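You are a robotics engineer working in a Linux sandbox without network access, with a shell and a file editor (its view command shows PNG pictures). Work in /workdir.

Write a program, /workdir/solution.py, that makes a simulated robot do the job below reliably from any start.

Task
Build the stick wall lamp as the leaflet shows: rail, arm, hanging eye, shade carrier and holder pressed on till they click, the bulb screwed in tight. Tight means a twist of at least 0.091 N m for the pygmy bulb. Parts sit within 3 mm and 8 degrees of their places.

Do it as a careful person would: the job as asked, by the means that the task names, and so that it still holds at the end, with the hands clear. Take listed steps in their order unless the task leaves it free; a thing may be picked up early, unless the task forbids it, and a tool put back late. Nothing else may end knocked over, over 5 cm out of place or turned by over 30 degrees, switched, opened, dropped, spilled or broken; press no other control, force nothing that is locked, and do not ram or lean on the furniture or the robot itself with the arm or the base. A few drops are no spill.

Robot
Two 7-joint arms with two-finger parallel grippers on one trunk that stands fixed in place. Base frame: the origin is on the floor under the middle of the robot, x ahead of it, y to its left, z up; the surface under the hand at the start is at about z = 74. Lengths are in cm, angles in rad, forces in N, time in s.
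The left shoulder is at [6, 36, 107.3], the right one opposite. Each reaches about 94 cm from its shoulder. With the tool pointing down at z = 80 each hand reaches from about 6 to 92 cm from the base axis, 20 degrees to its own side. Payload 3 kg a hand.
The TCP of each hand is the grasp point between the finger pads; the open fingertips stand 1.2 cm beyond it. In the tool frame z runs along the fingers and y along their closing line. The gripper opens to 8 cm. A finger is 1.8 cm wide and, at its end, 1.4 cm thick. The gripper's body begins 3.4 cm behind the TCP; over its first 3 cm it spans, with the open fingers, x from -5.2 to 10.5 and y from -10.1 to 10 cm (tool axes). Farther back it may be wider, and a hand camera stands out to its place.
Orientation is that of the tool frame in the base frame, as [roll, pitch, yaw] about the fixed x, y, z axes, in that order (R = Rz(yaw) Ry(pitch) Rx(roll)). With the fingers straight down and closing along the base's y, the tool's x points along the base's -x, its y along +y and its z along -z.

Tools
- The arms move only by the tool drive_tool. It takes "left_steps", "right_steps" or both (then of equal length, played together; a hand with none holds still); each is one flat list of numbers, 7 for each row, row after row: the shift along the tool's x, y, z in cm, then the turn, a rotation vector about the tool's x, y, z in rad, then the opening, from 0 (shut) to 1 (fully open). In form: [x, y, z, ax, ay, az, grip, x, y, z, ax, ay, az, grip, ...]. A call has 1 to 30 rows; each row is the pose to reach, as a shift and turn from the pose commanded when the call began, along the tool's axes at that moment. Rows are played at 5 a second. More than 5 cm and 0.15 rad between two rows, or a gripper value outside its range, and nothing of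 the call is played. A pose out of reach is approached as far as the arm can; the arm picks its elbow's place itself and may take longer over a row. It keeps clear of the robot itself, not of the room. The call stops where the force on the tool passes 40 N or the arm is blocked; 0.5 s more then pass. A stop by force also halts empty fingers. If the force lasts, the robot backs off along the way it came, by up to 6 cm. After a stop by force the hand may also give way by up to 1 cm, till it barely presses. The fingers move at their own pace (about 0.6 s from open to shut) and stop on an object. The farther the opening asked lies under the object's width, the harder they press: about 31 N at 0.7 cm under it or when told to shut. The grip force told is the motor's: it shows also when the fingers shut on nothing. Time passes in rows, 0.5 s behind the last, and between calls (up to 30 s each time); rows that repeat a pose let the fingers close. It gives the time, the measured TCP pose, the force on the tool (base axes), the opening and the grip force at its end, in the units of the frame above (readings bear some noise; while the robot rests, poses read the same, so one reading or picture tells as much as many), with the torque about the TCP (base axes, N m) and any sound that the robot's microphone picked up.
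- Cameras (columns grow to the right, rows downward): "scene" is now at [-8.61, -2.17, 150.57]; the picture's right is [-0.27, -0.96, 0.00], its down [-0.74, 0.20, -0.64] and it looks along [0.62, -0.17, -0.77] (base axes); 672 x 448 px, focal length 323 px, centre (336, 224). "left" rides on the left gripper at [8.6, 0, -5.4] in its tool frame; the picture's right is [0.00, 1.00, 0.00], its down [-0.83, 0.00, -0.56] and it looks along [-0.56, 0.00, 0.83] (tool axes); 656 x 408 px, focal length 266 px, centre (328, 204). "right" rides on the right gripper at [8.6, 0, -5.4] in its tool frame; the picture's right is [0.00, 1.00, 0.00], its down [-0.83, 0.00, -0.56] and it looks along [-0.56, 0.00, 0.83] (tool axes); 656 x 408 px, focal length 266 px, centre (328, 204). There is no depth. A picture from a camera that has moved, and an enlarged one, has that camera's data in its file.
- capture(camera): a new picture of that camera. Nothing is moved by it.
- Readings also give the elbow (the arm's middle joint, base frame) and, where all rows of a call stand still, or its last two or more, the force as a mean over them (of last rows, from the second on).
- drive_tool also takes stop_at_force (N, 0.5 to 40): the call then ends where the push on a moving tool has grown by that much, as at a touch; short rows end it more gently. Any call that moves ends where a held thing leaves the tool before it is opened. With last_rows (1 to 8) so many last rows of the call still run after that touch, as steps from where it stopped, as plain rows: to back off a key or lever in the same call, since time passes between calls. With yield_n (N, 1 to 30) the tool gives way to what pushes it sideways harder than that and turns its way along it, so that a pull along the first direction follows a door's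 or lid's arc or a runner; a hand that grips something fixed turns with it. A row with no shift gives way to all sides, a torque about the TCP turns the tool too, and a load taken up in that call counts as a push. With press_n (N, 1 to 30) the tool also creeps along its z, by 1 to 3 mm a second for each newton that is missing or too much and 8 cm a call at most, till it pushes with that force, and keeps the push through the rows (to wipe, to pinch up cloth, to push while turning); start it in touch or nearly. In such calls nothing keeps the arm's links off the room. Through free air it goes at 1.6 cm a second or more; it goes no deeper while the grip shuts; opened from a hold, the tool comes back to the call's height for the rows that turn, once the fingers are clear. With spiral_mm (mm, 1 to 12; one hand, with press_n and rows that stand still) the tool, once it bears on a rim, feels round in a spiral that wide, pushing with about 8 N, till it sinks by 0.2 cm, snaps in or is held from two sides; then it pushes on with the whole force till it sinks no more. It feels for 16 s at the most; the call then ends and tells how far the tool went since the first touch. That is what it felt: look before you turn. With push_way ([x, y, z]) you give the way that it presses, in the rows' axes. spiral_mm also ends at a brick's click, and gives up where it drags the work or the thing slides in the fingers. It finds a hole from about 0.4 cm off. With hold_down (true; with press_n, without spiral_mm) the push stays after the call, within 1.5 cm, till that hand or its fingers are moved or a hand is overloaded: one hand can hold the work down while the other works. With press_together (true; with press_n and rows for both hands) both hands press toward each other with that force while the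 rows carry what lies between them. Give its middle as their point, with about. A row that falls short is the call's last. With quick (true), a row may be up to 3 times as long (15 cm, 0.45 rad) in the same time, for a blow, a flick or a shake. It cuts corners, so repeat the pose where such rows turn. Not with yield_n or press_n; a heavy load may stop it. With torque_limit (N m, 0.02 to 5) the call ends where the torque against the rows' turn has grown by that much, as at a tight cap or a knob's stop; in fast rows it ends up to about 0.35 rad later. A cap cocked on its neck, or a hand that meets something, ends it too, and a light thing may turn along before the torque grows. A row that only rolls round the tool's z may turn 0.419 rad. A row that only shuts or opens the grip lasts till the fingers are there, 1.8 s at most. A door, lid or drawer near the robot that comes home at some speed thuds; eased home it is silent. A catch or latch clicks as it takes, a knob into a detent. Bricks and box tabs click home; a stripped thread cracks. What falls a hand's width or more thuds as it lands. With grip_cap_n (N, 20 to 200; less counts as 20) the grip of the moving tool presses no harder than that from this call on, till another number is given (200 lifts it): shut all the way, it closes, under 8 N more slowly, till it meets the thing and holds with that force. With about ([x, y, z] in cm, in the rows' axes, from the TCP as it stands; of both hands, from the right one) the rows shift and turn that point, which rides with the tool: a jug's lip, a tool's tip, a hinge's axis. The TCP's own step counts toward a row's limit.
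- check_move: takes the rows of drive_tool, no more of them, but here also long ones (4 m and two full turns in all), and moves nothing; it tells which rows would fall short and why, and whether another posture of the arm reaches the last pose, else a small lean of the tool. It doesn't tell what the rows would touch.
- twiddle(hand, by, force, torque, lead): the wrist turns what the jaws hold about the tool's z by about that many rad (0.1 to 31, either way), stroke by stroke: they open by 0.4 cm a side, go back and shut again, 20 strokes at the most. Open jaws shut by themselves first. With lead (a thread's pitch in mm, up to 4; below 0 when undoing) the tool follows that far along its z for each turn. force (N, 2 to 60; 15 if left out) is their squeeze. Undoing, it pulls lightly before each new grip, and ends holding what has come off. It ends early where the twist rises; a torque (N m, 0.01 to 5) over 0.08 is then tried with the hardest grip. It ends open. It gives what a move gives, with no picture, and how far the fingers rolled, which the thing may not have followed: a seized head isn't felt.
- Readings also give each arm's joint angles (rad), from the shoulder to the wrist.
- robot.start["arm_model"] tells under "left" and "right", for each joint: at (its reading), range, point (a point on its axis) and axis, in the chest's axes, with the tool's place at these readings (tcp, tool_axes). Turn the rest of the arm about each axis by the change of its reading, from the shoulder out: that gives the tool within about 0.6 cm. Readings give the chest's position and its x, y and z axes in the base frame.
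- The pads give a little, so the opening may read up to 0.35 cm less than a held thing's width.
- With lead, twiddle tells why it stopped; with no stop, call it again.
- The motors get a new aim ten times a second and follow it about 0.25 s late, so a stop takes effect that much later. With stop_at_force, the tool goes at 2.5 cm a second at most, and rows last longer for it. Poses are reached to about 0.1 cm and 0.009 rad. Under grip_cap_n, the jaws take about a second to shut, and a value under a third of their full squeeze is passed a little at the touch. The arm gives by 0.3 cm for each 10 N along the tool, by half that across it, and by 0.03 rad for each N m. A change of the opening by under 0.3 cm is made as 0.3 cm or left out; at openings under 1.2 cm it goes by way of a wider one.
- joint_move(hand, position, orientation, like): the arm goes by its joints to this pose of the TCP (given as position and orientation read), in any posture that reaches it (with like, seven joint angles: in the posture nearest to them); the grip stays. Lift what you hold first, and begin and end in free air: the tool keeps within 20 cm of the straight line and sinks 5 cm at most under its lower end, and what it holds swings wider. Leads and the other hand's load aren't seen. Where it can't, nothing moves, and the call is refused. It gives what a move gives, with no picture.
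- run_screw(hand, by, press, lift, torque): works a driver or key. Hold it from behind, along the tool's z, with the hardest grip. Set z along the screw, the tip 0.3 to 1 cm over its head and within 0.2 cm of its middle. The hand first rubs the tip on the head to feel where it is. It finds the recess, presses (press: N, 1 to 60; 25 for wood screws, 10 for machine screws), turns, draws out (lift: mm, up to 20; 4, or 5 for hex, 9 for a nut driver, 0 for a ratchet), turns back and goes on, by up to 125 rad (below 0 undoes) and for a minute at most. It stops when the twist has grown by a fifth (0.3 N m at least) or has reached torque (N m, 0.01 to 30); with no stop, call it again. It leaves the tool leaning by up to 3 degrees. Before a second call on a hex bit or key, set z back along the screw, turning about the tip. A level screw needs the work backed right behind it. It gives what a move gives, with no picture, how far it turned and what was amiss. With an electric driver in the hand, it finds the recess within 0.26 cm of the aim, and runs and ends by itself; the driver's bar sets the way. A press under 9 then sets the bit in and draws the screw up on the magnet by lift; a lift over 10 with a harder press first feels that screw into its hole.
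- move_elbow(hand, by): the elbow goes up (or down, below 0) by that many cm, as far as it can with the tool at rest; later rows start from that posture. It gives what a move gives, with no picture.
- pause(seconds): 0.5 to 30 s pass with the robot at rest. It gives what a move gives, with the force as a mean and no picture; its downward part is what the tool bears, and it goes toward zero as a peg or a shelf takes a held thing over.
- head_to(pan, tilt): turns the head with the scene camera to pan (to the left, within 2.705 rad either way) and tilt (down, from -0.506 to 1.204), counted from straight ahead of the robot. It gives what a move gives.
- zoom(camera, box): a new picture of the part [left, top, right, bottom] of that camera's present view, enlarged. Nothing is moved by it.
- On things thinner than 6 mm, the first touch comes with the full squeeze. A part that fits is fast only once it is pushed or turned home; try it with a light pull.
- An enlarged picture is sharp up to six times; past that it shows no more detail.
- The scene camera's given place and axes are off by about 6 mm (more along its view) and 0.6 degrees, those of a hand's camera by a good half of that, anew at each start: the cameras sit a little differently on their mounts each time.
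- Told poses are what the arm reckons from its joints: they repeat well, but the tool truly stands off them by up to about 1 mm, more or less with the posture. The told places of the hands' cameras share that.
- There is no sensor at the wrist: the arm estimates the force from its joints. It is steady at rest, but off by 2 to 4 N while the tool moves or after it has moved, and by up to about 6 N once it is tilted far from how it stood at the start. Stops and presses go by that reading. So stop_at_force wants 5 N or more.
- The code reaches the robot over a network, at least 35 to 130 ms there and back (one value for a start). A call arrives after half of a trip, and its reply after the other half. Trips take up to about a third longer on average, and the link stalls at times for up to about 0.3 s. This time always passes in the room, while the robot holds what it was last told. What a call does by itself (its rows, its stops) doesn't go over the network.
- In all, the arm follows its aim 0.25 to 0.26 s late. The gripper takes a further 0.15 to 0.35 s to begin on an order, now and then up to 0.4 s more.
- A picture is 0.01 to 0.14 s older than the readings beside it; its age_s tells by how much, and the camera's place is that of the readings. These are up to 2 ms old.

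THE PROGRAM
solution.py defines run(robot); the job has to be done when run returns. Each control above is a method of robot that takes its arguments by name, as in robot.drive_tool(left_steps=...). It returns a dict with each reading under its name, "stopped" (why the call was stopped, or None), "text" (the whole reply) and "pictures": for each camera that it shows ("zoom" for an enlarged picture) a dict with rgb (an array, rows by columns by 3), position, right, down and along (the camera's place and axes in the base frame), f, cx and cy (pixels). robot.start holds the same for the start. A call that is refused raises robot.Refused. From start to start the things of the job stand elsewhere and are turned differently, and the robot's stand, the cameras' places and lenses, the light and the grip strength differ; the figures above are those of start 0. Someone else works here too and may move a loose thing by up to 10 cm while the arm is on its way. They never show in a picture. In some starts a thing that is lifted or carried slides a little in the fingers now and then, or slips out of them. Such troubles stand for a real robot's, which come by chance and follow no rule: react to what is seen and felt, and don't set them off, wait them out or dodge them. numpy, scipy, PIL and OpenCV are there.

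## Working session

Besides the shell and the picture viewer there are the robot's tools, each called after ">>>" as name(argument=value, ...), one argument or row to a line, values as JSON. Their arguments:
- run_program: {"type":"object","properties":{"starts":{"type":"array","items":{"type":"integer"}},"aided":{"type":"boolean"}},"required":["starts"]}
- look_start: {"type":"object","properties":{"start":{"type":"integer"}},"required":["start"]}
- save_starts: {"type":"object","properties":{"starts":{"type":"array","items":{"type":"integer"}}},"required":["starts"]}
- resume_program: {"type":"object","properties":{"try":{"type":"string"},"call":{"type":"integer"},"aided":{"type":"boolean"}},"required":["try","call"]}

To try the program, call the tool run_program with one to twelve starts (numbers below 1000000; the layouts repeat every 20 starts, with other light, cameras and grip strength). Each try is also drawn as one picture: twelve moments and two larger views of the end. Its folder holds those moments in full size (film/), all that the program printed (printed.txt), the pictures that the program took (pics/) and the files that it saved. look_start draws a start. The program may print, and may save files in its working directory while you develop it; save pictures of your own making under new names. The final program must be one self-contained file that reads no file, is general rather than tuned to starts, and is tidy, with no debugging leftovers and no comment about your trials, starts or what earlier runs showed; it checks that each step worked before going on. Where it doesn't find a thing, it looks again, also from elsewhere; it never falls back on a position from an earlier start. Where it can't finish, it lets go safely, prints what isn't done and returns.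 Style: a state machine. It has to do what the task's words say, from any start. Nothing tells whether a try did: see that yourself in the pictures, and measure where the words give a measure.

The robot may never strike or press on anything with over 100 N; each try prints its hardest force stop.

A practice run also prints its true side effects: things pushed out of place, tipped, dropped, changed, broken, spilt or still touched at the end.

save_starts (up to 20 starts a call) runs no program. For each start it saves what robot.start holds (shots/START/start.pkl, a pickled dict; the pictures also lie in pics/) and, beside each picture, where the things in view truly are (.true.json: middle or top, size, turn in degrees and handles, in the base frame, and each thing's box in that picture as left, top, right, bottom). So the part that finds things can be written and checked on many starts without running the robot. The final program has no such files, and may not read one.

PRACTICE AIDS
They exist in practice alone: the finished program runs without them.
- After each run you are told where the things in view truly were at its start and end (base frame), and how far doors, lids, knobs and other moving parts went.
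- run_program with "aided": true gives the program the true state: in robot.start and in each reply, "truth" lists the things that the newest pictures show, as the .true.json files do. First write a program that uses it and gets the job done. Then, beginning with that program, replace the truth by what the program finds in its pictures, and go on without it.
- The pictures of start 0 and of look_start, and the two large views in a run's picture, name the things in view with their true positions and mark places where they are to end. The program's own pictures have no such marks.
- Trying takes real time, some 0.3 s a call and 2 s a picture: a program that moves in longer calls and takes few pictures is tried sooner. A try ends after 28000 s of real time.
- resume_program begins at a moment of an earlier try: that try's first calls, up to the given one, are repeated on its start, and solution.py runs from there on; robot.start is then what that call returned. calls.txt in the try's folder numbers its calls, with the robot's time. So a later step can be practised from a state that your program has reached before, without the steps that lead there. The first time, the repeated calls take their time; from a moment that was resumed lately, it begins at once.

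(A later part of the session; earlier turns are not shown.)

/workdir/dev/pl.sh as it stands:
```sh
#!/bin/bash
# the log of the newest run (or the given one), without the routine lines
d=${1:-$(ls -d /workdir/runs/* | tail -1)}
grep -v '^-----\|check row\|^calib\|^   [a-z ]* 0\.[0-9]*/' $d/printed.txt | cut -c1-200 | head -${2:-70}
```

>>> run_program(
  starts=[81,83,84,87,90,92,94,97],
  aided=true,
)

```text
start 81: the program ran to its end; ended at 2095 s after 1347 calls; force stops 0; side effects: none; picture: runs/062_start81/film.png
truly, at the start (base frame, cm): slatted back plate middle [51.9, -6.7, 76.6], turned -91.0 degrees; triangle brace middle [50.8, 11.8, 79.1], turned -91.0 degrees; triangle brace middle [57.8, 11.7, 79.1], turned -91.0 degrees; drum shade middle [54.8, -36.3, 81.6], turned -91.0 degrees; notched rail middle [41.8, 14.0, 77.2], turned -91.0 degrees; forked arm middle [56.5, 22.2, 81.8], turned -91.0 degrees; hanging eye middle [46.1, 24.6, 76.5], turned -91.0 degrees; shade carrier middle [42.0, -25.5, 77.2], turned -91.0 degrees; ribbed bulb holder middle [54.0, -25.8, 78.1], turned -91.0 degrees; pygmy bulb middle [41.8, -36.0, 79.1], turned -91.0 degrees; green craft board middle [49.9, -6.7, 76.1], turned -91.0 degrees; stick wall lamp leaflet middle [80.4, -11.6, 87.3], turned -99.0 degrees
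truly, at the end (base frame, cm): slatted back plate middle [51.5, -6.8, 76.6], turned -93.0 degrees; triangle brace middle [50.6, -0.8, 79.7], turned -93.0 degrees; triangle brace middle [53.0, -0.9, 79.7], turned -93.0 degrees; drum shade middle [51.7, -2.7, 94.5], turned -92.0 degrees; notched rail middle [51.6, -5.5, 77.0], turned -93.0 degrees; forked arm middle [51.7, -2.8, 82.5], turned -93.0 degrees; hanging eye middle [52.1, 4.2, 77.1], turned -93.0 degrees; shade carrier middle [51.7, -2.8, 88.5], turned -92.0 degrees; ribbed bulb holder middle [51.7, -2.8, 91.1], turned -92.0 degrees; pygmy bulb middle [51.7, -2.7, 94.3], turned 147.0 degrees; green craft board middle [49.9, -6.7, 76.1], turned -91.0 degrees; stick wall lamp leaflet middle [80.4, -11.6, 87.3], turned -99.0 degrees
0.04 ] 0.59/187
at [-0.016  0.018  0.04  -0.001 -0.002  0.004] False 8.399999999999995
gap 5.61 for 5.6
measure: slid [-0.042  0.01  -0.029  0.002  0.005 -0.003] sup 0.70/222 lamp [ 0.038  1.7    0.096 -0.002 -0.002 -0.013] sup 0.53/172
off [-0.04   0.038 10.255  0.008  0.004  0.008]
measure: slid [ 0.019  0.016  0.072 -0.001 -0.008 -0.004] sup 0.80/180 lamp [ 0.006  1.722  0.093 -0.002 -0.002 -0.007] sup 0.66/116
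off [-0.014  0.013  1.896 -0.004  0.004 -0.003]
in [-0.055 -0.059 -0.003  0.001 -0.001 -0.003] [-1.3, -0.7, 5.1] 5
inspect (array([-0.038, -0.017,  0.014,  0.002,  0.   , -0.003]), '0.77/192') lamp [-0.004  1.696 -0.01 ] 0.62
inspect (array([ 0.053, -0.011, -0.01 ,  0.001,  0.006,  0.005]), '0.80/40') (array([ 0.098,  0.043, -0.017,  0.134, -0.001,  0.001]), '0.75/55') lamp [ 0.029  1.621 -0.032] 0.69
straighten [-5.669 -0.007  5.571  2.498  0.002  1.9  ]
inspect (array([ 0.068, -0.027, -0.021,  0.001,  0.002,  0.002]), '0.82/39') (array([ 0.08 ,  0.035, -0.047,  0.003, -0.   ,  0.001]), '0.77/58') lamp [-0.049  1.63  -0.03 ] 0.72
The lamp is built.
--------------------------------------------------------------------------------------------------------------------------------------------------------------------------------------------------------------------------------------------------------------------------------------------------------------------------------------------------------------------------------------------------------------------------------------------------------------------------------------------------------------------------------------------------------------------------------------------------------------------------------------------------------------------------------------------------------------------------------------------------------------------------------------------------------------------------------------------------------------------------------------------------------------------------------------------------------------------------------------------------------------------------------------------------------------------------------------------------------------------------------------------------------------------------------------------------------------------------------------------------------------------------------------------------------------------------------------------------------------------------------------------------------------------------------------------------------
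real time 2352 cpu 459

start 83: the program ran to its end; ended at 3434 s after 2287 calls; force stops 0; side effects: none; picture: runs/062_start83/film.png
truly, at the start (base frame, cm): slatted back plate middle [51.6, -8.2, 76.6], turned -94.0 degrees; triangle brace middle [51.4, 10.3, 79.1], turned -94.0 degrees; triangle brace middle [58.4, 9.9, 79.1], turned -94.0 degrees; drum shade middle [53.2, -37.9, 81.6], turned -94.0 degrees; notched rail middle [42.5, 12.9, 77.2], turned -94.0 degrees; forked arm middle [57.6, 20.5, 81.8], turned -94.0 degrees; hanging eye middle [47.2, 23.4, 76.5], turned -94.0 degrees; shade carrier middle [40.9, -26.5, 77.2], turned -94.0 degrees; ribbed bulb holder middle [52.9, -27.3, 78.1], turned -94.0 degrees; pygmy bulb middle [40.2, -37.0, 79.1], turned -94.0 degrees; green craft board middle [49.6, -8.1, 76.1], turned -94.0 degrees; stick wall lamp leaflet middle [82.9, -1.2, 87.3], turned -77.0 degrees
truly, at the end (base frame, cm): slatted back plate middle [51.6, -8.0, 76.6], turned -94.0 degrees; triangle brace middle [50.8, -2.0, 79.7], turned -94.0 degrees; triangle brace middle [53.2, -2.1, 79.7], turned -94.0 degrees; drum shade middle [53.2, -37.9, 81.6], turned -94.0 degrees; notched rail middle [51.7, -6.7, 77.0], turned -94.0 degrees; forked arm middle [51.9, -4.0, 82.5], turned -94.0 degrees; hanging eye middle [52.4, 3.0, 77.1], turned -94.0 degrees; shade carrier middle [51.9, -4.0, 88.5], turned -94.0 degrees; ribbed bulb holder middle [51.9, -4.0, 91.1], turned -94.0 degrees; pygmy bulb middle [36.7, -48.8, 75.2], turned -173.0 degrees; green craft board middle [49.6, -8.1, 76.1], turned -94.0 degrees
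e 0.48/901 [ 0.002  0.006 -0.01   0.     0.     0.006]
===== bulb 3239.3
hunt bulb [29.374 -7.365 20.28 ] [[43.6, -10.4, -1.9], [29.4, -7.4, 0.0], [13.2, 13.2, 0.0], [39.6, -10.0, -1.9], [16.4, -27.2, -1.9], [2.4, 8.8, 0.0]]
  spot [ 43.6 -10.4  -1.9] 4 None
  spot [29.374 -7.365  0.   ] 4 None
  spot [13.2 13.2  0. ] 4 (array([ 9.895, 14.446,  0.408, -0.054,  0.357, -2.08 ]), '0.12/70')
  spot [ 39.6 -10.   -1.9] 4 None
   check  row 4, 5, 6 (row 4: joint 4, 7 at its end (1 is at the shoulder); short by 5.2 cm and 0.401 rad; another posture of the arm reaches the last pose)
   check  row 4, 5, 6 (row 4: joint 3, 7 at its end (1 is at the shoulder); short by 5.8 cm and 0.436 rad; another posture of the arm reaches the last pose)
   check  row 4, 5, 6 (row 4: joint 4, 7 at its end (1 is at the shoulder); short by 7.5 cm and 0.576 rad; another posture of the arm reaches the last pose)
  spot [ 16.4 -27.2  -1.9] 1 None
  spot [2.4 8.8 0. ] 4 (array([-0.763,  7.023,  0.808, -0.101,  0.315, -1.103]), '0.20/57')
Setback: the bulb was not found
Not done: bulb, shade
----------------------------------------------------------------------------------------------------------------------------------------------------------------------------------------------------------------------------------------------------------------------------------------------------------------------------------------------------------------------------------------------------------------------------------------------------------------------------------------------------------------------------------------------------------------------------------------------------------------------------------------------------------------------------------------------------------------------------------------------------------------------------------------------------------------------------------------------------------------------------------------------------------------------------------------------------------------------------------------------------------------------------------------------------------------------------------------------------------------------------------------------------------------------------------------------------------------------------------------------------------------------------------------------------------------------------------------------------------------------------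----------------------------------------------------------------------------
real time 3187 cpu 726

start 84: the program ran to its end; ended at 1891 s after 1241 calls; force stops 0; side effects: none; picture: runs/062_start84/film.png
truly, at the start (base frame, cm): slatted back plate middle [56.2, -0.6, 76.6], turned -92.0 degrees; triangle brace middle [55.3, 18.0, 79.1], turned -92.0 degrees; triangle brace middle [62.3, 17.7, 79.1], turned -92.0 degrees; drum shade middle [58.7, -30.2, 81.6], turned -92.0 degrees; notched rail middle [46.4, 20.3, 77.2], turned -92.0 degrees; forked arm middle [61.2, 28.3, 81.8], turned -92.0 degrees; hanging eye middle [50.7, 30.9, 76.5], turned -92.0 degrees; shade carrier middle [46.0, -19.2, 77.2], turned -92.0 degrees; ribbed bulb holder middle [58.0, -19.7, 78.1], turned -92.0 degrees; pygmy bulb middle [45.7, -29.7, 79.1], turned -92.0 degrees; green craft board middle [54.2, -0.5, 76.1], turned -92.0 degrees; stick wall lamp leaflet middle [85.5, 3.2, 87.3], turned -84.0 degrees
truly, at the end (base frame, cm): slatted back plate middle [57.2, -0.6, 76.6], turned -95.0 degrees; triangle brace middle [56.5, 5.5, 79.7], turned -95.0 degrees; triangle brace middle [58.8, 5.3, 79.7], turned -95.0 degrees; drum shade middle [57.5, 3.3, 94.5], turned -94.0 degrees; notched rail middle [57.3, 0.7, 77.0], turned -95.0 degrees; forked arm middle [57.5, 3.4, 82.5], turned -95.0 degrees; hanging eye middle [58.1, 10.4, 77.1], turned -94.0 degrees; shade carrier middle [57.5, 3.4, 88.5], turned -94.0 degrees; ribbed bulb holder middle [57.5, 3.4, 91.1], turned -94.0 degrees; pygmy bulb middle [57.5, 3.4, 94.3], turned 165.0 degrees
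9.685] [-1.7, -1.4, 0.1] [-2.5, -1.5, -0.5]
tight 9.442 0
===== shade 1817.8
plan right c0.2 lean 0.00 sw 0.99 w 5.60 at [0.  0.  9.6] -> right c0.1 lean 0.00 sw 0.97 w 5.60 at [0.  0.  9.6] 
sight [ 0.042  0.043 -0.001  0.     0.    -0.016] 0.70/197
at [-0.062  0.014 -0.076  0.002  0.    -0.005] False 8.399999999999997
gap 5.62 for 5.6
measure: slid [-0.044 -0.029 -0.065  0.003  0.005  0.008] sup 0.70/223 lamp [ 0.09   1.843  0.069 -0.001 -0.006 -0.011] sup 0.56/175
off [-0.09   0.086 10.461  0.004  0.005  0.001]
measure: slid [-0.024  0.029 -0.004  0.    -0.002 -0.016] sup 0.80/177 lamp [ 0.138  1.862  0.068 -0.002 -0.004 -0.011] sup 0.62/117
off [-0.049 -0.092  2.058 -0.001 -0.001  0.017]
in [-0.033  0.014  0.028 -0.002 -0.     0.004] [-0.2, 0.0, 4.4] 5
inspect (array([ 0.047,  0.025, -0.043,  0.   ,  0.003, -0.002]), '0.80/189') lamp [ 0.029  1.856 -0.014] 0.68
inspect (array([ 0.013, -0.015, -0.028,  0.003,  0.001,  0.005]), '0.80/41') (array([ 0.015,  0.01 , -0.044,  0.002,  0.   , -0.002]), '0.80/59') lamp [ 0.052  1.747 -0.022] 0.71
The lamp is built.
----------------------------------------------------------------------------------------------------------------------------------------------------------------------------------------------------------------------------------------------------------------------------------------------------------------------------------------------------------------------------------------------------------------------------------------------------------------------------------------------------------------------------------------------------------------------------------------------------------------------------------------------------------------------------------------------------------------------------------------------------------------------------------------------------------------------------------------------------------------------------------------------------------------------------------------------------------------------------------------------------------------------------------------------------------------------------------------------------------------------------------------------------------------------------------------------------------------------------------------------------------------------------------------------------------------------------------------------------------------------------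----------------------------------------------------------------------------
real time 2153 cpu 415

start 87: the program ran to its end; ended at 4793 s after 3214 calls; force stops 0; side effects: wl bulb on the floor; picture: runs/062_start87/film.png
truly, at the start (base frame, cm): slatted back plate middle [46.6, -2.1, 76.6], turned -90.0 degrees; triangle brace middle [45.1, 16.4, 79.1], turned -90.0 degrees; triangle brace middle [52.1, 16.4, 79.1], turned -90.0 degrees; drum shade middle [50.0, -31.6, 81.6], turned -90.0 degrees; notched rail middle [36.1, 18.5, 77.2], turned -90.0 degrees; forked arm middle [50.6, 26.9, 81.8], turned -90.0 degrees; hanging eye middle [40.2, 29.2, 76.5], turned -90.0 degrees; shade carrier middle [37.0, -21.0, 77.2], turned -90.0 degrees; ribbed bulb holder middle [49.0, -21.1, 78.1], turned -90.0 degrees; pygmy bulb middle [37.0, -31.5, 79.1], turned -90.0 degrees; stick wall lamp leaflet middle [78.0, 7.4, 87.3], turned -89.0 degrees; green craft board middle [44.6, -2.1, 76.1], turned -90.0 degrees
truly, at the end (base frame, cm): slatted back plate middle [47.1, -2.1, 76.6], turned -89.0 degrees; triangle brace middle [45.8, 4.0, 79.7], turned -89.0 degrees; triangle brace middle [48.6, 4.0, 79.7], turned -89.0 degrees; drum shade middle [50.0, -31.6, 81.6], turned -90.0 degrees; notched rail middle [47.1, -0.8, 77.0], turned -89.0 degrees; forked arm middle [47.0, 2.0, 82.5], turned -89.0 degrees; hanging eye middle [47.0, 9.0, 77.1], turned -90.0 degrees; shade carrier middle [47.0, 2.0, 88.5], turned -90.0 degrees; ribbed bulb holder middle [47.0, 1.9, 91.1], turned -89.0 degrees
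.817,  -2.092,   0.101,  -0.315,   2.344]), '0.16/50')
   check row 3, 4, 5 (row 3: joint 3, 7 at its end (1 is at the shoulder); short by 1.7 cm and 0.192 rad; another posture of the arm reaches the last pose)
   check row 3, 4, 5 (row 3: joint 3, 7 at its end (1 is at the shoulder); short by 4.4 cm and 0.401 rad; another posture of the arm reaches the last pose)
   check row 3, 4, 5 (row 3: joint 3, 7 at its end (1 is at the shoulder); short by 2.1 cm and 0.175 rad; another posture of the arm reaches the last pose)
   check row 3, 4, 5 (row 3: joint 3, 7 at its end (1 is at the shoulder); short by 7.1 cm and 0.506 rad; no clear posture reaches the last pose from here; it does with the tool turned by [-0.262, -0.017, -0.052] rad about the base axes)
   check row 3, 4, 5 (row 3: joint 3, 7 at its end (1 is at the shoulder); short by 4.8 cm and 0.332 rad; another posture of the arm reaches the last pose)
  spot [ -1.6 -24.4  -1.9] 4 (array([ -0.559, -24.557,  -1.896,  -0.039,  -0.181,   2.949]), '0.12/57')
Setback: the bulb was not found
Not done: bulb, shade
-----------------------------------------------------------------------------------------------------------------------------------------------------------------------------------------------------------------------------------------------------------------------------------------------------------------------------------------------------------------------------------------------------------------------------------------------------------------------------------------------------------------------------------------------------------------------------------------------------------------------------------------------------------------------------------------------------------------------------------------------------------------------------------------------------------------------------------------------------------------------------------------------------------------------------------------------------------------------------------------------------------------------------------------------------------------------------------------------------------------------------------------------------------------------------------------------------------------------------------------------------------------------------------------------------------------------------------------------------------------------------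---------------------------------------------------------------------------
real time 4467 cpu 1237

start 90: the program ran to its end; ended at 1653 s after 1154 calls; force stops 0; side effects: none; picture: runs/062_start90/film.png
truly, at the start (base frame, cm): slatted back plate middle [51.4, 3.0, 76.6], turned -90.0 degrees; triangle brace middle [49.9, 21.5, 79.1], turned -90.0 degrees; triangle brace middle [56.9, 21.5, 79.1], turned -90.0 degrees; drum shade middle [54.9, -26.5, 81.6], turned -90.0 degrees; notched rail middle [40.9, 23.5, 77.2], turned -90.0 degrees; forked arm middle [55.4, 32.0, 81.8], turned -90.0 degrees; hanging eye middle [44.9, 34.2, 76.5], turned -90.0 degrees; shade carrier middle [41.9, -16.0, 77.2], turned -90.0 degrees; ribbed bulb holder middle [53.9, -16.0, 78.1], turned -90.0 degrees; pygmy bulb middle [41.9, -26.5, 79.1], turned -90.0 degrees; stick wall lamp leaflet middle [80.7, 10.0, 87.3], turned -101.0 degrees; green craft board middle [49.4, 3.0, 76.1], turned -90.0 degrees
truly, at the end (base frame, cm): slatted back plate middle [51.3, 2.8, 76.6], turned -91.0 degrees; triangle brace middle [50.2, 8.8, 79.7], turned -91.0 degrees; triangle brace middle [52.5, 8.8, 79.7], turned -91.0 degrees; drum shade middle [51.3, 6.9, 94.5], turned -90.0 degrees; notched rail middle [51.3, 4.1, 77.0], turned -91.0 degrees; forked arm middle [51.3, 6.8, 82.5], turned -91.0 degrees; hanging eye middle [51.5, 13.9, 77.1], turned -91.0 degrees; shade carrier middle [51.3, 6.9, 88.5], turned -90.0 degrees; ribbed bulb holder middle [51.3, 6.8, 91.1], turned -90.0 degrees; pygmy bulb middle [51.3, 6.8, 94.3], turned 138.0 degrees; green craft board middle [49.4, 3.0, 76.1], turned -90.0 degrees
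19.736] [-3.0, -2.3, -2.7] [2.2, -0.8, -0.9]
tight 9.477 0
===== shade 1577.5
plan right c0.2 lean 0.00 sw 0.94 w 5.60 at [0.  0.  9.6] -> right c0.1 lean 0.00 sw 0.97 w 5.60 at [0.  0.  9.6] 
sight [-0.049  0.007 -0.019  0.     0.     0.033] 0.68/198
at [ 0.016 -0.061 -0.057  0.001 -0.002  0.004] False 8.399999999999997
gap 5.61 for 5.6
measure: slid [-0.06   0.006 -0.094  0.004  0.001  0.003] sup 0.69/221 lamp [ 0.172  1.891  0.02  -0.002 -0.003 -0.004] sup 0.57/170
off [-0.051 -0.159 10.404 -0.003  0.004  0.003]
measure: slid [ 0.03  -0.024  0.067 -0.001 -0.003 -0.007] sup 0.83/178 lamp [ 0.169  1.904  0.015 -0.001 -0.001  0.   ] sup 0.70/117
off [ 0.029 -0.003  1.927  0.004 -0.003  0.006]
in [-0.042  0.002  0.027  0.002 -0.002 -0.003] [2.4, 0.9, 0.8] 5
inspect (array([-0.023, -0.081, -0.002,  0.   ,  0.006, -0.002]), '0.79/194') lamp [ 0.145  1.883 -0.003] 0.68
inspect (array([ 0.016, -0.037, -0.001, -0.001,  0.004,  0.002]), '0.78/41') (array([ 0.071, -0.016, -0.04 ,  0.001,  0.001,  0.003]), '0.81/57') lamp [ 0.097  1.812 -0.017] 0.75
The lamp is built.
----------------------------------------------------------------------------------------------------------------------------------------------------------------------------------------------------------------------------------------------------------------------------------------------------------------------------------------------------------------------------------------------------------------------------------------------------------------------------------------------------------------------------------------------------------------------------------------------------------------------------------------------------------------------------------------------------------------------------------------------------------------------------------------------------------------------------------------------------------------------------------------------------------------------------------------------------------------------------------------------------------------------------------------------------------------------------------------------------------------------------------------------------------------------------------------------------------------------------------------------------------------------------------------------------------------------------------------------------------------------------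----------------------------------------------------------------------------
real time 1819 cpu 324

start 92: the program ran to its end; ended at 1878 s after 1225 calls; force stops 0; side effects: none; picture: runs/062_start92/film.png
truly, at the start (base frame, cm): slatted back plate middle [53.1, -11.3, 76.6], turned -93.0 degrees; triangle brace middle [52.5, 7.2, 79.1], turned -93.0 degrees; triangle brace middle [59.5, 6.9, 79.1], turned -93.0 degrees; drum shade middle [55.0, -41.0, 81.6], turned -93.0 degrees; notched rail middle [43.7, 9.7, 77.2], turned -93.0 degrees; forked arm middle [58.6, 17.4, 81.8], turned -93.0 degrees; hanging eye middle [48.2, 20.2, 76.5], turned -93.0 degrees; shade carrier middle [42.6, -29.8, 77.2], turned -93.0 degrees; ribbed bulb holder middle [54.6, -30.4, 78.1], turned -93.0 degrees; pygmy bulb middle [42.0, -40.3, 79.1], turned -93.0 degrees; green craft board middle [51.1, -11.2, 76.1], turned -93.0 degrees; stick wall lamp leaflet middle [82.1, -12.6, 87.3], turned -98.0 degrees
truly, at the end (base frame, cm): slatted back plate middle [53.0, -11.5, 76.6], turned -94.0 degrees; triangle brace middle [52.3, -5.5, 79.7], turned -94.0 degrees; triangle brace middle [54.7, -5.7, 79.7], turned -94.0 degrees; drum shade middle [53.3, -7.5, 94.5], turned -26.0 degrees; notched rail middle [53.1, -10.2, 77.0], turned -94.0 degrees; forked arm middle [53.3, -7.5, 82.5], turned -94.0 degrees; hanging eye middle [53.9, -0.5, 77.1], turned -94.0 degrees; shade carrier middle [53.3, -7.5, 88.5], turned -93.0 degrees; ribbed bulb holder middle [53.3, -7.5, 91.1], turned -93.0 degrees; pygmy bulb middle [53.3, -7.5, 94.3], turned -125.0 degrees; green craft board middle [51.1, -11.2, 76.1], turned -93.0 degrees
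0.  0.  9.6] [-12.3 -10.2  15.5  -1.5  -0.8   0.7]
sight [ 0.015 -0.01  -0.009 -0.     0.001 -0.   ] 0.72/88
at [-0.003  0.104  0.009 -0.     0.002  0.   ] False 1.8126248517067862
gap 5.6 for 5.6
hand over [ 0.069  0.118  0.192 -0.001  0.002 -0.   ] 0.63/344
hand over [ 0.002 -0.004 -0.004 -0.001  0.     0.   ] 0.65/351
gap 5.6 for 5.6
measure: slid [-0.141 -0.061 -0.186 -0.006 -0.003 -0.003] sup 0.76/226 lamp [ 0.219  2.068  0.022  0.005 -0.002 -0.001] sup 0.52/199
off [-0.051  0.137 10.457 -0.005 -0.002 -0.014]
measure: slid [-0.01   0.024 -0.002  0.    -0.001  0.003] sup 0.82/186 lamp [ 0.191  2.046  0.031  0.002 -0.001 -0.001] sup 0.66/124
off [-0.053  0.007  1.947  0.001  0.004 -0.001]
in [-0.035  0.082  0.007  0.001  0.004 -0.001] [-2.7, 0.7, 3.7] 5
inspect (array([ 0.017,  0.044,  0.001,  0.003, -0.002,  0.   ]), '0.81/208') lamp [ 0.187  2.038 -0.003] 0.66
inspect (array([ 0.037, -0.009,  0.   , -0.001,  0.003,  0.005]), '0.77/40') (array([ 0.049, -0.013, -0.046, -0.   , -0.002,  0.001]), '0.76/58') lamp [ 0.129  1.913 -0.021] 0.70
The lamp is built.
----------------------------------------------------------------------------------------------------------------------------------------------------------------------------------------------------------------------------------------------------------------------------------------------------------------------------------------------------------------------------------------------------------------------------------------------------------------------------------------------------------------------------------------------------------------------------------------------------------------------------------------------------------------------------------------------------------------------------------------------------------------------------------------------------------------------------------------------------------------------------------------------------------------------------------------------------------------------------------------------------------------------------------------------------------------------------------------------------------------------------------------------------------------------------------------------------------------------------------------------------------------------------------------------------------------------------------------------------------------------------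----------------------------------------------------------------------------
real time 2155 cpu 439

start 94: the program ran to its end; ended at 1877 s after 1244 calls; force stops 0; side effects: none; picture: runs/062_start94/film.png
truly, at the start (base frame, cm): slatted back plate middle [46.8, -11.4, 76.6], turned -93.0 degrees; triangle brace middle [46.2, 7.1, 79.1], turned -93.0 degrees; triangle brace middle [53.2, 6.8, 79.1], turned -93.0 degrees; drum shade middle [49.0, -41.0, 81.6], turned -93.0 degrees; notched rail middle [37.3, 9.5, 77.2], turned -93.0 degrees; forked arm middle [52.1, 17.4, 81.8], turned -93.0 degrees; hanging eye middle [41.7, 20.1, 76.5], turned -93.0 degrees; shade carrier middle [36.5, -30.0, 77.2], turned -93.0 degrees; ribbed bulb holder middle [48.4, -30.5, 78.1], turned -93.0 degrees; pygmy bulb middle [36.0, -40.5, 79.1], turned -93.0 degrees; stick wall lamp leaflet middle [74.5, -15.1, 87.3], turned -85.0 degrees; green craft board middle [44.8, -11.3, 76.1], turned -93.0 degrees
truly, at the end (base frame, cm): slatted back plate middle [47.1, -11.0, 76.6], turned -94.0 degrees; triangle brace middle [46.3, -4.9, 79.7], turned -94.0 degrees; triangle brace middle [48.7, -5.1, 79.7], turned -94.0 degrees; drum shade middle [47.4, -6.9, 94.5], turned -94.0 degrees; notched rail middle [47.2, -9.7, 77.0], turned -94.0 degrees; forked arm middle [47.4, -7.0, 82.5], turned -94.0 degrees; hanging eye middle [47.9, 0.0, 77.1], turned -94.0 degrees; shade carrier middle [47.4, -7.0, 88.5], turned -93.0 degrees; ribbed bulb holder middle [47.4, -7.0, 91.1], turned -94.0 degrees; stick wall lamp leaflet middle [74.5, -15.1, 87.3], turned -85.0 degrees; green craft board middle [44.8, -11.3, 76.1], turned -93.0 degrees
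-0.027] 0.71/188
at [-0.031 -0.011  0.031  0.003 -0.    -0.003] False 8.399999999999991
gap 5.6 for 5.6
measure: slid [-0.075  0.023 -0.059 -0.008  0.005  0.003] sup 0.73/220 lamp [-0.427  2.237  0.047  0.    -0.003 -0.024] sup 0.59/175
off [-0.027  0.013 10.388 -0.002 -0.005  0.008]
measure: slid [ 0.03   0.023  0.029  0.    -0.003 -0.005] sup 0.82/173 lamp [-0.441  2.252  0.057 -0.001 -0.003 -0.015] sup 0.71/118
off [ 0.005 -0.061  1.939 -0.004  0.004 -0.001]
in [-0.047  0.007 -0.001 -0.003  0.002 -0.003] [-1.3, -1.0, 5.8] 5
inspect (array([-0.077, -0.006,  0.003, -0.   ,  0.005,  0.003]), '0.82/190') lamp [-0.459  2.275 -0.016] 0.69
inspect (array([ 0.029, -0.043,  0.008, -0.136, -0.001, -0.001]), '0.81/49') (array([ 0.033,  0.015, -0.046,  0.001,  0.001,  0.003]), '0.82/58') lamp [-0.477  2.172 -0.028] 0.73
straighten [-5.709  0.065  5.597  2.498  0.004  1.902]
inspect (array([ 0.006, -0.021, -0.015,  0.002,  0.004,  0.003]), '0.85/40') (array([ 0.037,  0.016, -0.035,  0.002, -0.   ,  0.003]), '0.80/58') lamp [-0.49   2.15  -0.027] 0.74
The lamp is built.
----------------------------------------------------------------------------------------------------------------------------------------------------------------------------------------------------------------------------------------------------------------------------------------------------------------------------------------------------------------------------------------------------------------------------------------------------------------------------------------------------------------------------------------------------------------------------------------------------------------------------------------------------------------------------------------------------------------------------------------------------------------------------------------------------------------------------------------------------------------------------------------------------------------------------------------------------------------------------------------------------------------------------------------------------------------------------------------------------------------------------------------------------------------------------------------------------------------------------------------------------------------------------------------------------------------------------------------------------------------------------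----------------------------------------------------------------------------
real time 2155 cpu 412

start 97: the program ran to its end; ended at 1841 s after 1128 calls; force stops 0; side effects: none; picture: runs/062_start97/film.png
truly, at the start (base frame, cm): slatted back plate middle [46.8, -3.2, 76.6], turned -91.0 degrees; triangle brace middle [45.7, 15.3, 79.1], turned -91.0 degrees; triangle brace middle [52.7, 15.2, 79.1], turned -91.0 degrees; drum shade middle [49.7, -32.8, 81.6], turned -91.0 degrees; notched rail middle [36.7, 17.5, 77.2], turned -91.0 degrees; forked arm middle [51.4, 25.7, 81.8], turned -91.0 degrees; hanging eye middle [40.9, 28.1, 76.5], turned -91.0 degrees; shade carrier middle [36.9, -22.0, 77.2], turned -91.0 degrees; ribbed bulb holder middle [48.9, -22.2, 78.1], turned -91.0 degrees; pygmy bulb middle [36.7, -32.5, 79.1], turned -91.0 degrees; stick wall lamp leaflet middle [77.7, -3.4, 87.3], turned -88.0 degrees; green craft board middle [44.8, -3.2, 76.1], turned -91.0 degrees
truly, at the end (base frame, cm): slatted back plate middle [46.7, -3.1, 76.6], turned -92.0 degrees; triangle brace middle [45.7, 2.9, 79.7], turned -92.0 degrees; triangle brace middle [48.1, 2.9, 79.7], turned -92.0 degrees; drum shade middle [46.9, 0.9, 94.5], turned -91.0 degrees; notched rail middle [46.7, -1.8, 77.0], turned -92.0 degrees; forked arm middle [46.8, 0.9, 82.5], turned -92.0 degrees; hanging eye middle [47.1, 8.0, 77.1], turned -92.0 degrees; shade carrier middle [46.8, 0.9, 88.5], turned 179.0 degrees; ribbed bulb holder middle [46.8, 0.9, 91.1], turned -91.0 degrees; green craft board middle [44.8, -3.2, 76.1], turned -91.0 degrees
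 0.021] 0.62/185
at [ 0.013 -0.003  0.03  -0.002  0.001  0.004] False 8.399999999999984
gap 5.62 for 5.6
measure: slid [-0.116  0.014 -0.048  0.     0.01  -0.001] sup 0.66/234 lamp [-0.192  1.892  0.048 -0.    -0.001 -0.009] sup 0.53/175
off [-0.005  0.075 10.409  0.006 -0.008  0.01 ]
measure: slid [ 0.018  0.008  0.041  0.    -0.008 -0.006] sup 0.81/182 lamp [-0.216  1.885  0.028 -0.002  0.001 -0.005] sup 0.65/118
off [ 0.035 -0.016  1.981 -0.002  0.003  0.004]
in [-0.018 -0.034  0.011 -0.002  0.003  0.004] [-0.5, 0.2, 5.4] 5
inspect (array([-0.04 ,  0.039,  0.003,  0.001,  0.007,  0.003]), '0.80/184') lamp [-0.225  1.878 -0.005] 0.63
inspect (array([ 0.03 , -0.047,  0.003, -0.137, -0.003, -0.002]), '0.78/48') (array([ 0.029,  0.041, -0.005,  0.132,  0.001,  0.   ]), '0.72/55') lamp [-0.192  1.881 -0.018] 0.68
straighten [-5.757  0.017  5.604  2.499 -0.004  1.901]
inspect (array([ 0.008, -0.025, -0.01 ,  0.   ,  0.002,  0.002]), '0.82/39') (array([ 0.028,  0.031, -0.037,  0.001,  0.002, -0.001]), '0.75/58') lamp [-0.166  1.861 -0.018] 0.70
The lamp is built.
----------------------------------------------------------------------------------------------------------------------------------------------------------------------------------------------------------------------------------------------------------------------------------------------------------------------------------------------------------------------------------------------------------------------------------------------------------------------------------------------------------------------------------------------------------------------------------------------------------------------------------------------------------------------------------------------------------------------------------------------------------------------------------------------------------------------------------------------------------------------------------------------------------------------------------------------------------------------------------------------------------------------------------------------------------------------------------------------------------------------------------------------------------------------------------------------------------------------------------------------------------------------------------------------------------------------------------------------------------------------------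----------------------------------------------------------------------------
real time 2031 cpu 400
```

```bash
cd /workdir; for r in runs/062_*; do echo "## $r"; grep "FORCED\|TEST\|Setback\|^drag\|closer\|^plan.*None\|CHANGE" $r/printed.txt | grep -v "on purpose" | sed 's/ 2\.2[0-9]* *-*2\.2[0-9]*.*\] \[/] [/' | cut -c1-150 | uniq -c | cut -c6- | head -26; done
```

```text
## runs/062_start81
 1 FORCED brace [-18.527   7.605   4.21 ] call 95
 1   closer [-18.574   7.511   0.004   0.001  -0.001  -0.   ] 0.78/182
 1 TEST drag
 1 drag [-16.575   7.51    7.648  -2.221   2.221   0.   ] [0.  4.5 0. ] [-16.515   7.562   7.699  -2.217   2.224   0.001] [-1.3, 0.2, 1.2]
 1 dragged [-16.552  12.043   6.915  -2.217   2.224   0.001] [-1.9, 0.4, 0.5]
 1   closer [-18.545   7.505  -0.022  -0.     -0.001  -0.003] 0.70/182
 1 FORCED hanging eye [-28.604  -4.048   4.483] call 400
 1   closer [-28.419  -4.375  -0.018  -0.001   0.007   0.116] 0.72/161
 1 TEST drag
 1 Setback: there is no way to take the hanging eye
 1   closer [-28.433  -4.361  -0.049   0.004   0.005   0.119] 0.67/150
 1    CHANGE call 684 triangle brace [50.2, -0.9, 79.7] -92.0 8 was [50.8, -0.8, 79.7] -91.0 0
 1 FORCED bulb [29.497 -7.429 10.02 ] call 745
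 1   closer [29.941 -7.364  3.021  0.428 -2.303 -1.521] 0.40/143
 1   closer [29.929 -7.322  3.055 -0.931 -1.841 -0.784] 0.42/142
 1   closer [29.94  -7.353  2.98  -1.933  0.946  1.209] 0.42/143
 1 TEST drag
 1 drag [29.273 -6.118  4.618 -2.902  1.202  0.   ] [4.5 1.5 0. ] [29.261 -6.133  4.194 -2.9    1.207 -0.004] [-0.6, -0.2, 3.6]
 1 dragged [33.747 -4.598  3.582  2.899 -1.203 -0.001] [-0.3, 0.5, 1.0]
 1   closer [32.958 -6.354  0.589 -1.296 -0.557 -0.179] 0.44/158
 1   closer [32.95  -6.375  0.637 -1.448  0.161  0.664] 0.44/155
 1    CHANGE call 1264 pygmy bulb [51.7, -2.8, 94.3] 148.0 0 was [51.8, -2.9, 94.7] -34.0 1
## runs/062_start83
 1 FORCED brace [-18.461   7.447   4.204] call 96
 1   closer [-18.422   7.498   0.024  -0.004  -0.001  -0.009] 0.72/180
 1 TEST drag
 1 drag [-16.625   7.501   7.668  -2.221   2.221   0.   ] [0.  4.5 0. ] [-16.583   7.542   7.724  -2.216   2.226  -0.   ] [-1.0, 0.2, 1.4]
 1 dragged [-16.61   11.991   6.866  ] [-1.6, 0.6, 0.5]
 1   closer [-18.447   7.513  -0.003   0.001  -0.001   0.002] 0.72/181
 1 FORCED bulb [29.374 -7.365 20.28 ] call 511
 1 Setback: the right hand fell short by 4.6 cm and 0.22 rad
 1 Setback: the right hand fell short by 6.1 cm and 0.36 rad
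 1 Setback: the right hand fell short by 3.8 cm and 0.24 rad
 1 Setback: the bulb was not found
 1 Setback: the right hand fell short by 3.9 cm and 0.23 rad
 7 Setback: the bulb was not found
## runs/062_start84
 1 FORCED rail [-19.176  -7.815   4.334] call 64
 1   closer [-19.147  -7.691   0.863  -0.009  -0.001   0.   ] 0.62/338
 1 TEST drag
 1 drag [-23.747  -7.688   3.013   0.      3.142   0.   ] [0.  4.5 0. ] [-23.713  -7.676   3.095   0.002  -3.141   0.002] [-1.4, -0.6, 0.1]
 1 dragged [-23.693  -3.174   2.12    0.004  -3.139   0.004] [-0.8, -0.1, 0.1]
 1   closer [-19.231  -7.201   0.478  -1.146  -0.018   0.041] 0.58/310
 1 plan left c3.3 lean 0.30 sw 0.93 w 0.93 at [-1.2 -0.7  0.8] -> None 
 1   closer [-3.843 -9.34   0.527 -1.548 -0.028  0.026] 0.69/293
 1 FORCED brace [-16.711   6.764   4.236] call 444
 1   closer [-16.638   6.53    0.237   1.415  -0.005  -0.006] 0.61/319
 1 TEST levelled 12
 1 plan left c4.8 lean 0.60 sw 0.98 w 6.42 at [2.  0.9 3.4] -> None 
 1    CHANGE call 547 slatted back plate [57.3, -0.6, 76.6] -93.0 0 was [56.2, -0.6, 76.6] -92.0 0
 1    CHANGE call 547 notched rail [57.4, 0.7, 77.0] -93.0 0 was [56.2, 0.7, 77.1] -92.0 0
 1    CHANGE call 547 forked arm [63.0, 28.1, 81.8] -93.0 0 was [61.2, 28.3, 81.8] -92.0 0
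 1    CHANGE call 547 hanging eye [52.6, 30.9, 76.5] -93.0 0 was [50.7, 30.9, 76.5] -92.0 0
 1    CHANGE call 547 shade carrier [46.7, -19.0, 77.2] -93.0 0 was [46.0, -19.2, 77.2] -92.0 0
 1    CHANGE call 547 ribbed bulb holder [58.7, -19.7, 78.1] -93.0 0 was [58.0, -19.7, 78.1] -92.0 0
 1    CHANGE call 547 green craft board [55.3, -0.5, 76.1] -93.0 0 was [54.2, -0.5, 76.1] -92.0 0
 1 Setback: the fingers did not close on the brace
 1   closer [-16.852   6.78    0.277   1.576   0.053   0.047] 0.65/315
 1 FORCED bulb [ 3.535 -0.159 20.328] call 928
 1   closer [ 3.559 -0.199  0.593 -0.005 -0.009  0.644] 0.60/135
 1 TEST no drag found
 1 plan right c2.5 lean 0.30 sw 0.83 w 2.45 at [0.  0.  4.4] -> None 
 1   closer [ 0.016 -9.007 -0.022  0.003  0.006 -2.672] 0.63/136
## runs/062_start87
 1 FORCED brace [-9.803  4.575  4.119] call 97
 1   closer [-9.894  4.579  0.625  0.003 -0.002 -0.002] 0.66/236
 1 TEST drag
 1 drag [-9.176  4.574  8.271 -2.221  2.221  0.   ] [0. 6. 0.] [-9.167  4.614  8.137 -2.217  2.22  -0.   ] [-0.8, 0.0, 1.3]
 1 dragged [-9.237 10.588  6.532 -2.217  2.22  -0.   ] [-1.3, -1.1, 0.1]
 1   closer [-10.191   4.915   0.852  -1.585   0.045  -0.056] 0.68/339
 1    CHANGE call 485 slatted back plate [47.1, -2.1, 76.7] -89.0 0 was [46.6, -2.1, 76.6] -90.0 0
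 1    CHANGE call 485 triangle brace [48.6, 4.0, 79.8] -89.0 7 was [45.4, 4.1, 79.7] -90.0 0
 1    CHANGE call 485 notched rail [47.1, -0.8, 77.0] -89.0 0 was [46.5, -0.7, 77.1] -90.0 0
 1    CHANGE call 485 hanging eye [47.0, 8.9, 77.1] -90.0 0 was [46.5, 8.9, 77.1] -90.0 0
 1    CHANGE call 486 forked arm [47.1, 1.9, 82.5] -89.0 0 was [46.6, 2.1, 82.6] -90.0 1
 1 FORCED bulb [-0.55   1.326 20.231] call 546
 1    CHANGE call 548 pygmy bulb [37.1, 8.1, 1.2] 31.0 81 was [37.1, 8.1, 1.2] 37.0 81
 1   closer [-12.697   2.187   0.713   0.801   1.266   1.117] 0.29/116
 1   closer [-6.839  2.208  0.729 -0.485 -0.012 -2.878] 0.33/58
 1 Setback: the bulb was not found
 1   closer [-6.38   2.061  0.351 -0.196  0.077 -2.158] 0.32/58
 1 Setback: the bulb was not found
 1   closer [-12.584   2.202   0.769   0.602   1.365   0.863] 0.28/109
 1 Setback: the bulb was not found
 1   closer [-8.208  0.999  1.167 -1.079 -1.428 -1.549] 0.29/93
 1   closer [-6.422  5.333  3.799  2.121  0.535  0.388] 0.27/43
 1 Setback: the bulb was not found
 1   closer [-10.717   2.367  -0.269  -1.788  -0.108  -2.54 ] 0.39/38
 1 TEST no drag found
 1 Setback: there is no way to take the bulb
## runs/062_start90
 1 FORCED shade carrier [14.877 -5.908  3.492] call 227
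 1   closer [14.869 -5.923 -0.009 -0.001  0.003 -1.57 ] 0.78/540
 1 TEST drag
 1 drag [14.873 -5.926  2.435 -1.202  2.902  0.   ] [-3.  -4.5  0. ] [14.896 -5.886  3.936  1.204 -2.901  0.001] [0.0, 0.3, 0.2]
 1 dragged [ 11.829 -10.351   3.473  -1.204   2.901   0.001] [0.8, 0.3, 0.5]
 1   closer [14.187 -6.988  0.006  0.003  0.     0.012] 0.78/540
 1 FORCED holder [15.637  4.088  3.594] call 469
 1   closer [15.567  4.071 -0.022 -0.     0.002 -1.573] 0.67/230
 1 TEST drag
 1 Setback: there is no way to take the holder
 1   closer [15.56   4.045  0.022 -0.004  0.    -1.554] 0.64/230
 1 FORCED bulb [29.442 -7.595 19.498] call 781
 1   closer [29.439 -7.513 -0.02   0.008  0.01   2.124] 0.64/119
 1 TEST drag
 1 Setback: there is no way to take the bulb
 1   closer [29.458 -7.532 -0.073 -0.013 -0.013 -2.378] 0.61/118
 1    CHANGE call 1091 pygmy bulb [51.4, 6.9, 94.3] 137.0 0 was [51.5, 6.9, 94.7] -43.0 0
## runs/062_start92
 1 FORCED shade carrier [14.905 -5.728  3.566] call 228
 1   closer [14.868 -5.736 -0.027  0.001  0.002 -1.571] 0.75/537
 1 TEST drag
 1 Setback: there is no way to take the shade carrier
 1   closer [14.892 -5.738  0.03  -0.001 -0.004  1.57 ] 0.63/538
 1 FORCED bulb [19.638 -4.637 20.272] call 573
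 1   closer [19.524 -4.63   0.029 -0.001  0.004  0.077] 0.64/135
 1 TEST drag
 1 drag [19.531 -4.628  7.658 -2.221  2.221  0.   ] [4.5 3.  0. ] [19.489 -4.552  7.709 ] [-0.3, -0.6, -0.2]
 1 dragged [23.999 -1.679  6.973 ] [-0.9, 0.4, 0.5]
 1   closer [18.591 -5.184  0.706  0.145  1.497  0.989] 0.54/158
 1    CHANGE call 930 pygmy bulb [53.3, -7.5, 94.3] -125.0 0 was [53.3, -7.6, 94.7] 55.0 0
 1 FORCED shade [26.286  5.188  3.492] call 960
 1   closer [23.372 17.664  0.967  2.17  -0.117 -2.171] 0.64/1830
 1 TEST drag
 1 drag [21.572 17.673  5.002 -2.221  2.221  0.   ] [16.323 -0.074 -0.   ] [21.588 17.711  4.932 ] [0.3, -1.0, 2.3]
 1 dragged [37.663 17.699  4.845 -2.221  2.218  0.01 ] [0.8, 3.2, 9.9]
 1   closer [28.167 17.752  0.965  1.203  1.22   1.222] 0.59/1832
## runs/062_start94
 1 FORCED brace [-14.675   6.236   4.193] call 98
 1   closer [-14.64    6.128   0.057   0.003  -0.     -0.001] 0.76/225
 1 TEST drag
 1 dragged [-16.241   6.107   4.238   3.141  -0.001  -0.004] [-0.1, -1.2, 1.0]
 1   closer [-14.591   6.124   0.115   0.004   0.002   0.003] 0.75/234
 1 FORCED brace [-18.351   0.53    4.27 ] call 338
 1   closer [-18.549   0.5    -0.04    0.     -0.      0.008] 0.79/179
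 1 TEST drag
 1 dragged [-18.537   0.545   6.227   3.14   -0.005  -0.   ] [0.0, -1.0, 2.3]
 1   closer [-18.527   0.518  -0.015   0.002  -0.001  -0.001] 0.81/182
 1 FORCED bulb [26.216 -6.678  3.526] call 736
 1   closer [26.213 -6.609  0.035 -0.006  0.001 -1.302] 0.61/135
 1 TEST drag
 1 drag [26.231 -6.591  7.665  2.902  1.202 -0.   ] [-1.5  6.   0. ] [26.235 -6.54   7.607  2.902  1.199  0.003] [-2.3, -1.2, 1.5]
 1 dragged [24.696 -0.693  6.675  2.9    1.198  0.004] [-0.2, -0.5, 0.9]
 1   closer [26.249 -7.269  0.649 -0.195 -1.727 -1.907] 0.53/161
 1 Setback: the right hand fell short by 9.4 cm and 0.00 rad
 1    CHANGE call 1055 pygmy bulb [46.0, 24.1, 98.8] -68.0 56 was [38.6, 6.4, 97.6] -68.0 56
 1    CHANGE call 1056 pygmy bulb [45.8, 24.1, 107.2] -68.0 56 was [46.0, 24.1, 98.8] -68.0 56
 1    CHANGE call 1057 pygmy bulb [48.3, 28.7, 106.6] -124.0 15 was [45.8, 24.1, 107.2] -68.0 56
 1    CHANGE call 1058 pygmy bulb [50.6, 32.6, 106.8] -164.0 28 was [48.3, 28.7, 106.6] -124.0 15
 1 Setback: the left hand fell short by 0.1 cm and 0.06 rad
 1    CHANGE call 1097 pygmy bulb [47.1, -7.1, 106.4] 150.0 2 was [47.2, -7.1, 99.8] 151.0 2
 1    CHANGE call 1131 triangle brace [49.1, -5.1, 79.7] -93.0 8 was [46.0, -5.3, 79.7] -92.0 0
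 1    CHANGE call 1160 pygmy bulb [47.3, -7.0, 94.3] -29.0 0 was [47.3, -7.0, 94.7] 151.0 1
## runs/062_start97
 1 FORCED rail [-17.727  -6.952   4.305] call 63
 1   closer [-17.71   -5.236   0.959  -3.115  -0.004  -0.001] 0.73/301
 1 TEST drag
 1 drag [-13.11   -5.211   2.175  ] [0.4, 0.5, 2.1]
 1 dragged [-4.26  -6.596  1.202 -2.224 -2.214  0.002] [1.2, 5.4, 7.9]
 1   closer [-16.624  -5.275   0.998  -3.139  -0.      0.001] 0.78/289
 1 FORCED brace [-18.569   7.484   4.206] call 361
 1   closer [-18.549   7.472   0.079  -0.001  -0.001  -0.004] 0.72/187
 1 TEST drag
 1 drag [-16.757   7.47    7.725  -2.221   2.221   0.   ] [0.  4.5 0. ] [-16.742   7.581   7.631  ] [1.3, -0.2, 1.2]
 1 dragged [-16.692  11.992   6.741  ] [-1.1, 0.6, 0.8]
 1   closer [-18.546   7.505  -0.023   0.003  -0.001   0.004] 0.72/183
 1 FORCED shade carrier [ 7.65  -2.878 15.47 ] call 728
 1   closer [ 7.669 -2.883  0.546 -0.007 -0.001 -0.006] 0.57/534
 1 TEST drag
 1 drag [ 7.668 -2.879  2.994  0.     3.142  0.   ] [ 0. -6.  0.] [ 7.624 -2.862  4.356 -0.001  3.14  -0.008] [-0.4, -0.1, 1.8]
 1    CHANGE call 824 triangle brace [45.4, 2.8, 79.7] -91.0 8 was [45.8, 2.8, 79.7] -91.0 0
 1    CHANGE call 824 triangle brace [48.6, 2.7, 79.7] -91.0 8 was [45.4, 2.8, 79.7] -91.0 8
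 1 dragged [ 7.682 -8.841  3.311 -0.001  3.138 -0.004] [0.0, -0.2, 1.2]
 1   closer [ 7.655 -3.669  0.52   0.003 -0.893  3.008] 0.52/538
 1    CHANGE call 1041 pygmy bulb [46.8, 1.0, 94.3] 118.0 1 was [46.9, 1.0, 94.7] -64.0 1
```

```bash
cd /workdir && dev/pl.sh runs/062_start83 400 | grep -A22 "FORCED bulb" | cut -c1-170; ls runs/062_start83/d*hunt.pkl | head -12; grep -B12 "no way to take the hanging" runs/062_start81/printed.txt | cut -c1-200 | tail -14;  grep -B6 "no way to take" runs/062_start90/printed.txt | cut -c1-200
```

```text
FORCED bulb [29.374 -7.365 20.28 ] call 511
Setback: dropped on purpose
search: lamp [-0.182  1.973  0.015  0.    -0.001 -0.003] 0.53
===== bulb 839.3
hunt bulb [29.374 -7.365 20.28 ] [[43.6, -10.4, -1.9], [29.4, -7.4, 0.0], [39.6, -9.6, -1.9], [13.2, 13.2, 0.0], [16.4, -27.2, -1.9], [21.6, -27.2, -1.9]]
  spot [ 43.6 -10.4  -1.9] 4 None
  spot [29.374 -7.365  0.   ] 4 (array([ 30.552, -11.133,   4.151,  -1.423,  -1.724,  -0.687]), '0.17/62')
  spot [39.6 -9.6 -1.9] 4 None
  spot [13.2 13.2  0. ] 4 (array([10.672, 11.342,  2.435,  0.153, -0.023, -1.826]), '0.13/68')
   short [  6.314 -35.158  24.469  -1.003   2.877   0.05 ] [-1.785, 0.885, 2.857, 2.951, -0.276, 1.176, 2.07]
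   check  row 1 (row 1: joint 3, 7 at its end (1 is at the shoulder); short by 4.6 cm and 0.209 rad; another posture of the arm reaches the last pose)
Setback: the right hand fell short by 4.6 cm and 0.22 rad
   check  row 2 (row 2: joint 3, 7 at its end (1 is at the shoulder); short by 1.9 cm and 0.017 rad; another posture of the arm reaches the last pose)
   check  row 1, 2 (row 1: joint 3, 7 at its end (1 is at the shoulder); short by 2.4 cm and 0.017 rad; another posture of the arm reaches the last pose)
   check  row 1 (row 1: joint 4, 7 at its end (1 is at the shoulder); short by 3.9 cm and 0.0 rad; another posture of the arm reaches the last pose)
unwind right [-1.785  0.887  2.857  2.953 -0.276  1.178  2.07 ] 0.0 2.5
search: lamp [-0.183  1.976  0.012  0.    -0.001 -0.003] 0.54
===== bulb 1060.3
hunt bulb [29.374 -7.365 20.28 ] [[43.6, -10.4, -1.9], [29.4, -7.4, 0.0], [39.6, -9.6, -1.9], [13.2, 13.2, 0.0], [21.6, -27.2, -1.9], [16.4, -27.2, -1.9]]
  spot [ 43.6 -10.4  -1.9] 4 None
  spot [29.374 -7.365  0.   ] 4 None
  spot [39.6 -9.6 -1.9] 4 None
  spot [13.2 13.2  0. ] 4 (array([15.249, 14.424,  0.418,  0.32 , -0.169,  2.287]), '0.13/73')
runs/062_start83/d1015_hunt.pkl
runs/062_start83/d1037_hunt.pkl
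runs/062_start83/d1060_hunt.pkl
runs/062_start83/d1081_hunt.pkl
runs/062_start83/d1090_hunt.pkl
runs/062_start83/d1096_hunt.pkl
runs/062_start83/d1165_hunt.pkl
runs/062_start83/d1187_hunt.pkl
runs/062_start83/d1210_hunt.pkl
runs/062_start83/d1290_hunt.pkl
runs/062_start83/d1312_hunt.pkl
runs/062_start83/d1334_hunt.pkl
calib right 4 [49.81  -6.758 75.829 -0.002  0.001 -1.592] [ 0.1   -0.053 -0.149 -0.002  0.007 -0.001] 1.092663496938455
search: lamp [ 0.05   2.042  0.     0.001 -0.001  0.005] 0.54
   shade carrier 0.66/370 [-0.005 -0.001  0.009  0.     0.     0.   ]
   holder 0.60/231 [ 0.001 -0.001  0.005  0.     0.    -0.009]
   bulb 0.58/128 [ 0.003 -0.003  0.004  0.     0.    -0.094]
   shade 0.41/987 [ 0.012 -0.004  0.004  0.     0.    -0.   ]
===== hanging eye 666.0
hunt hanging eye [-28.604  -4.048   4.483] [[-28.8, -4.4, 0.0], [-6.0, 5.2, 0.6], [-32.0, -20.4, -1.9], [-32.8, -4.8, 0.0], [17.6, -27.2, -1.9]]
  spot [-28.8  -4.4   0. ] 4 (array([-28.406,  -4.367,  -0.013,   0.004,  -0.001,   0.113]), '0.71/82')
  closer [-28.419  -4.375  -0.018  -0.001   0.007   0.116] 0.72/161
===== hanging eye 736.9
TEST drag
Setback: there is no way to take the hanging eye
===== holder 761.5
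hunt holder [15.637  4.088  3.594] [[15.6, 4.4, 0.0], [15.2, 8.4, 0.0], [11.6, 5.2, 0.0], [-4.4, -0.8, 0.6], [27.6, 13.6, 0.0]]
  spot [15.6  4.4  0. ] 4 (array([15.569,  4.063, -0.018, -0.001,  0.001, -1.552]), '0.67/115')
  closer [15.567  4.071 -0.022 -0.     0.002 -1.573] 0.67/230
===== holder 837.4
TEST drag
Setback: there is no way to take the holder
--
===== bulb 1163.2
hunt bulb [29.442 -7.595 19.498] [[33.2, -7.6, 0.0], [29.4, -7.6, 0.0], [35.6, -19.6, -1.9], [30.8, -4.4, 0.0], [11.6, 21.6, -1.9], [-4.4, -0.8, 0.6]]
  spot [33.2 -7.6  0. ] 4 (array([29.429, -7.51 , -0.038, -0.01 ,  0.01 , -1.021]), '0.63/59')
  closer [29.439 -7.513 -0.02   0.008  0.01   2.124] 0.64/119
===== bulb 1232.3
TEST drag
Setback: there is no way to take the bulb
```

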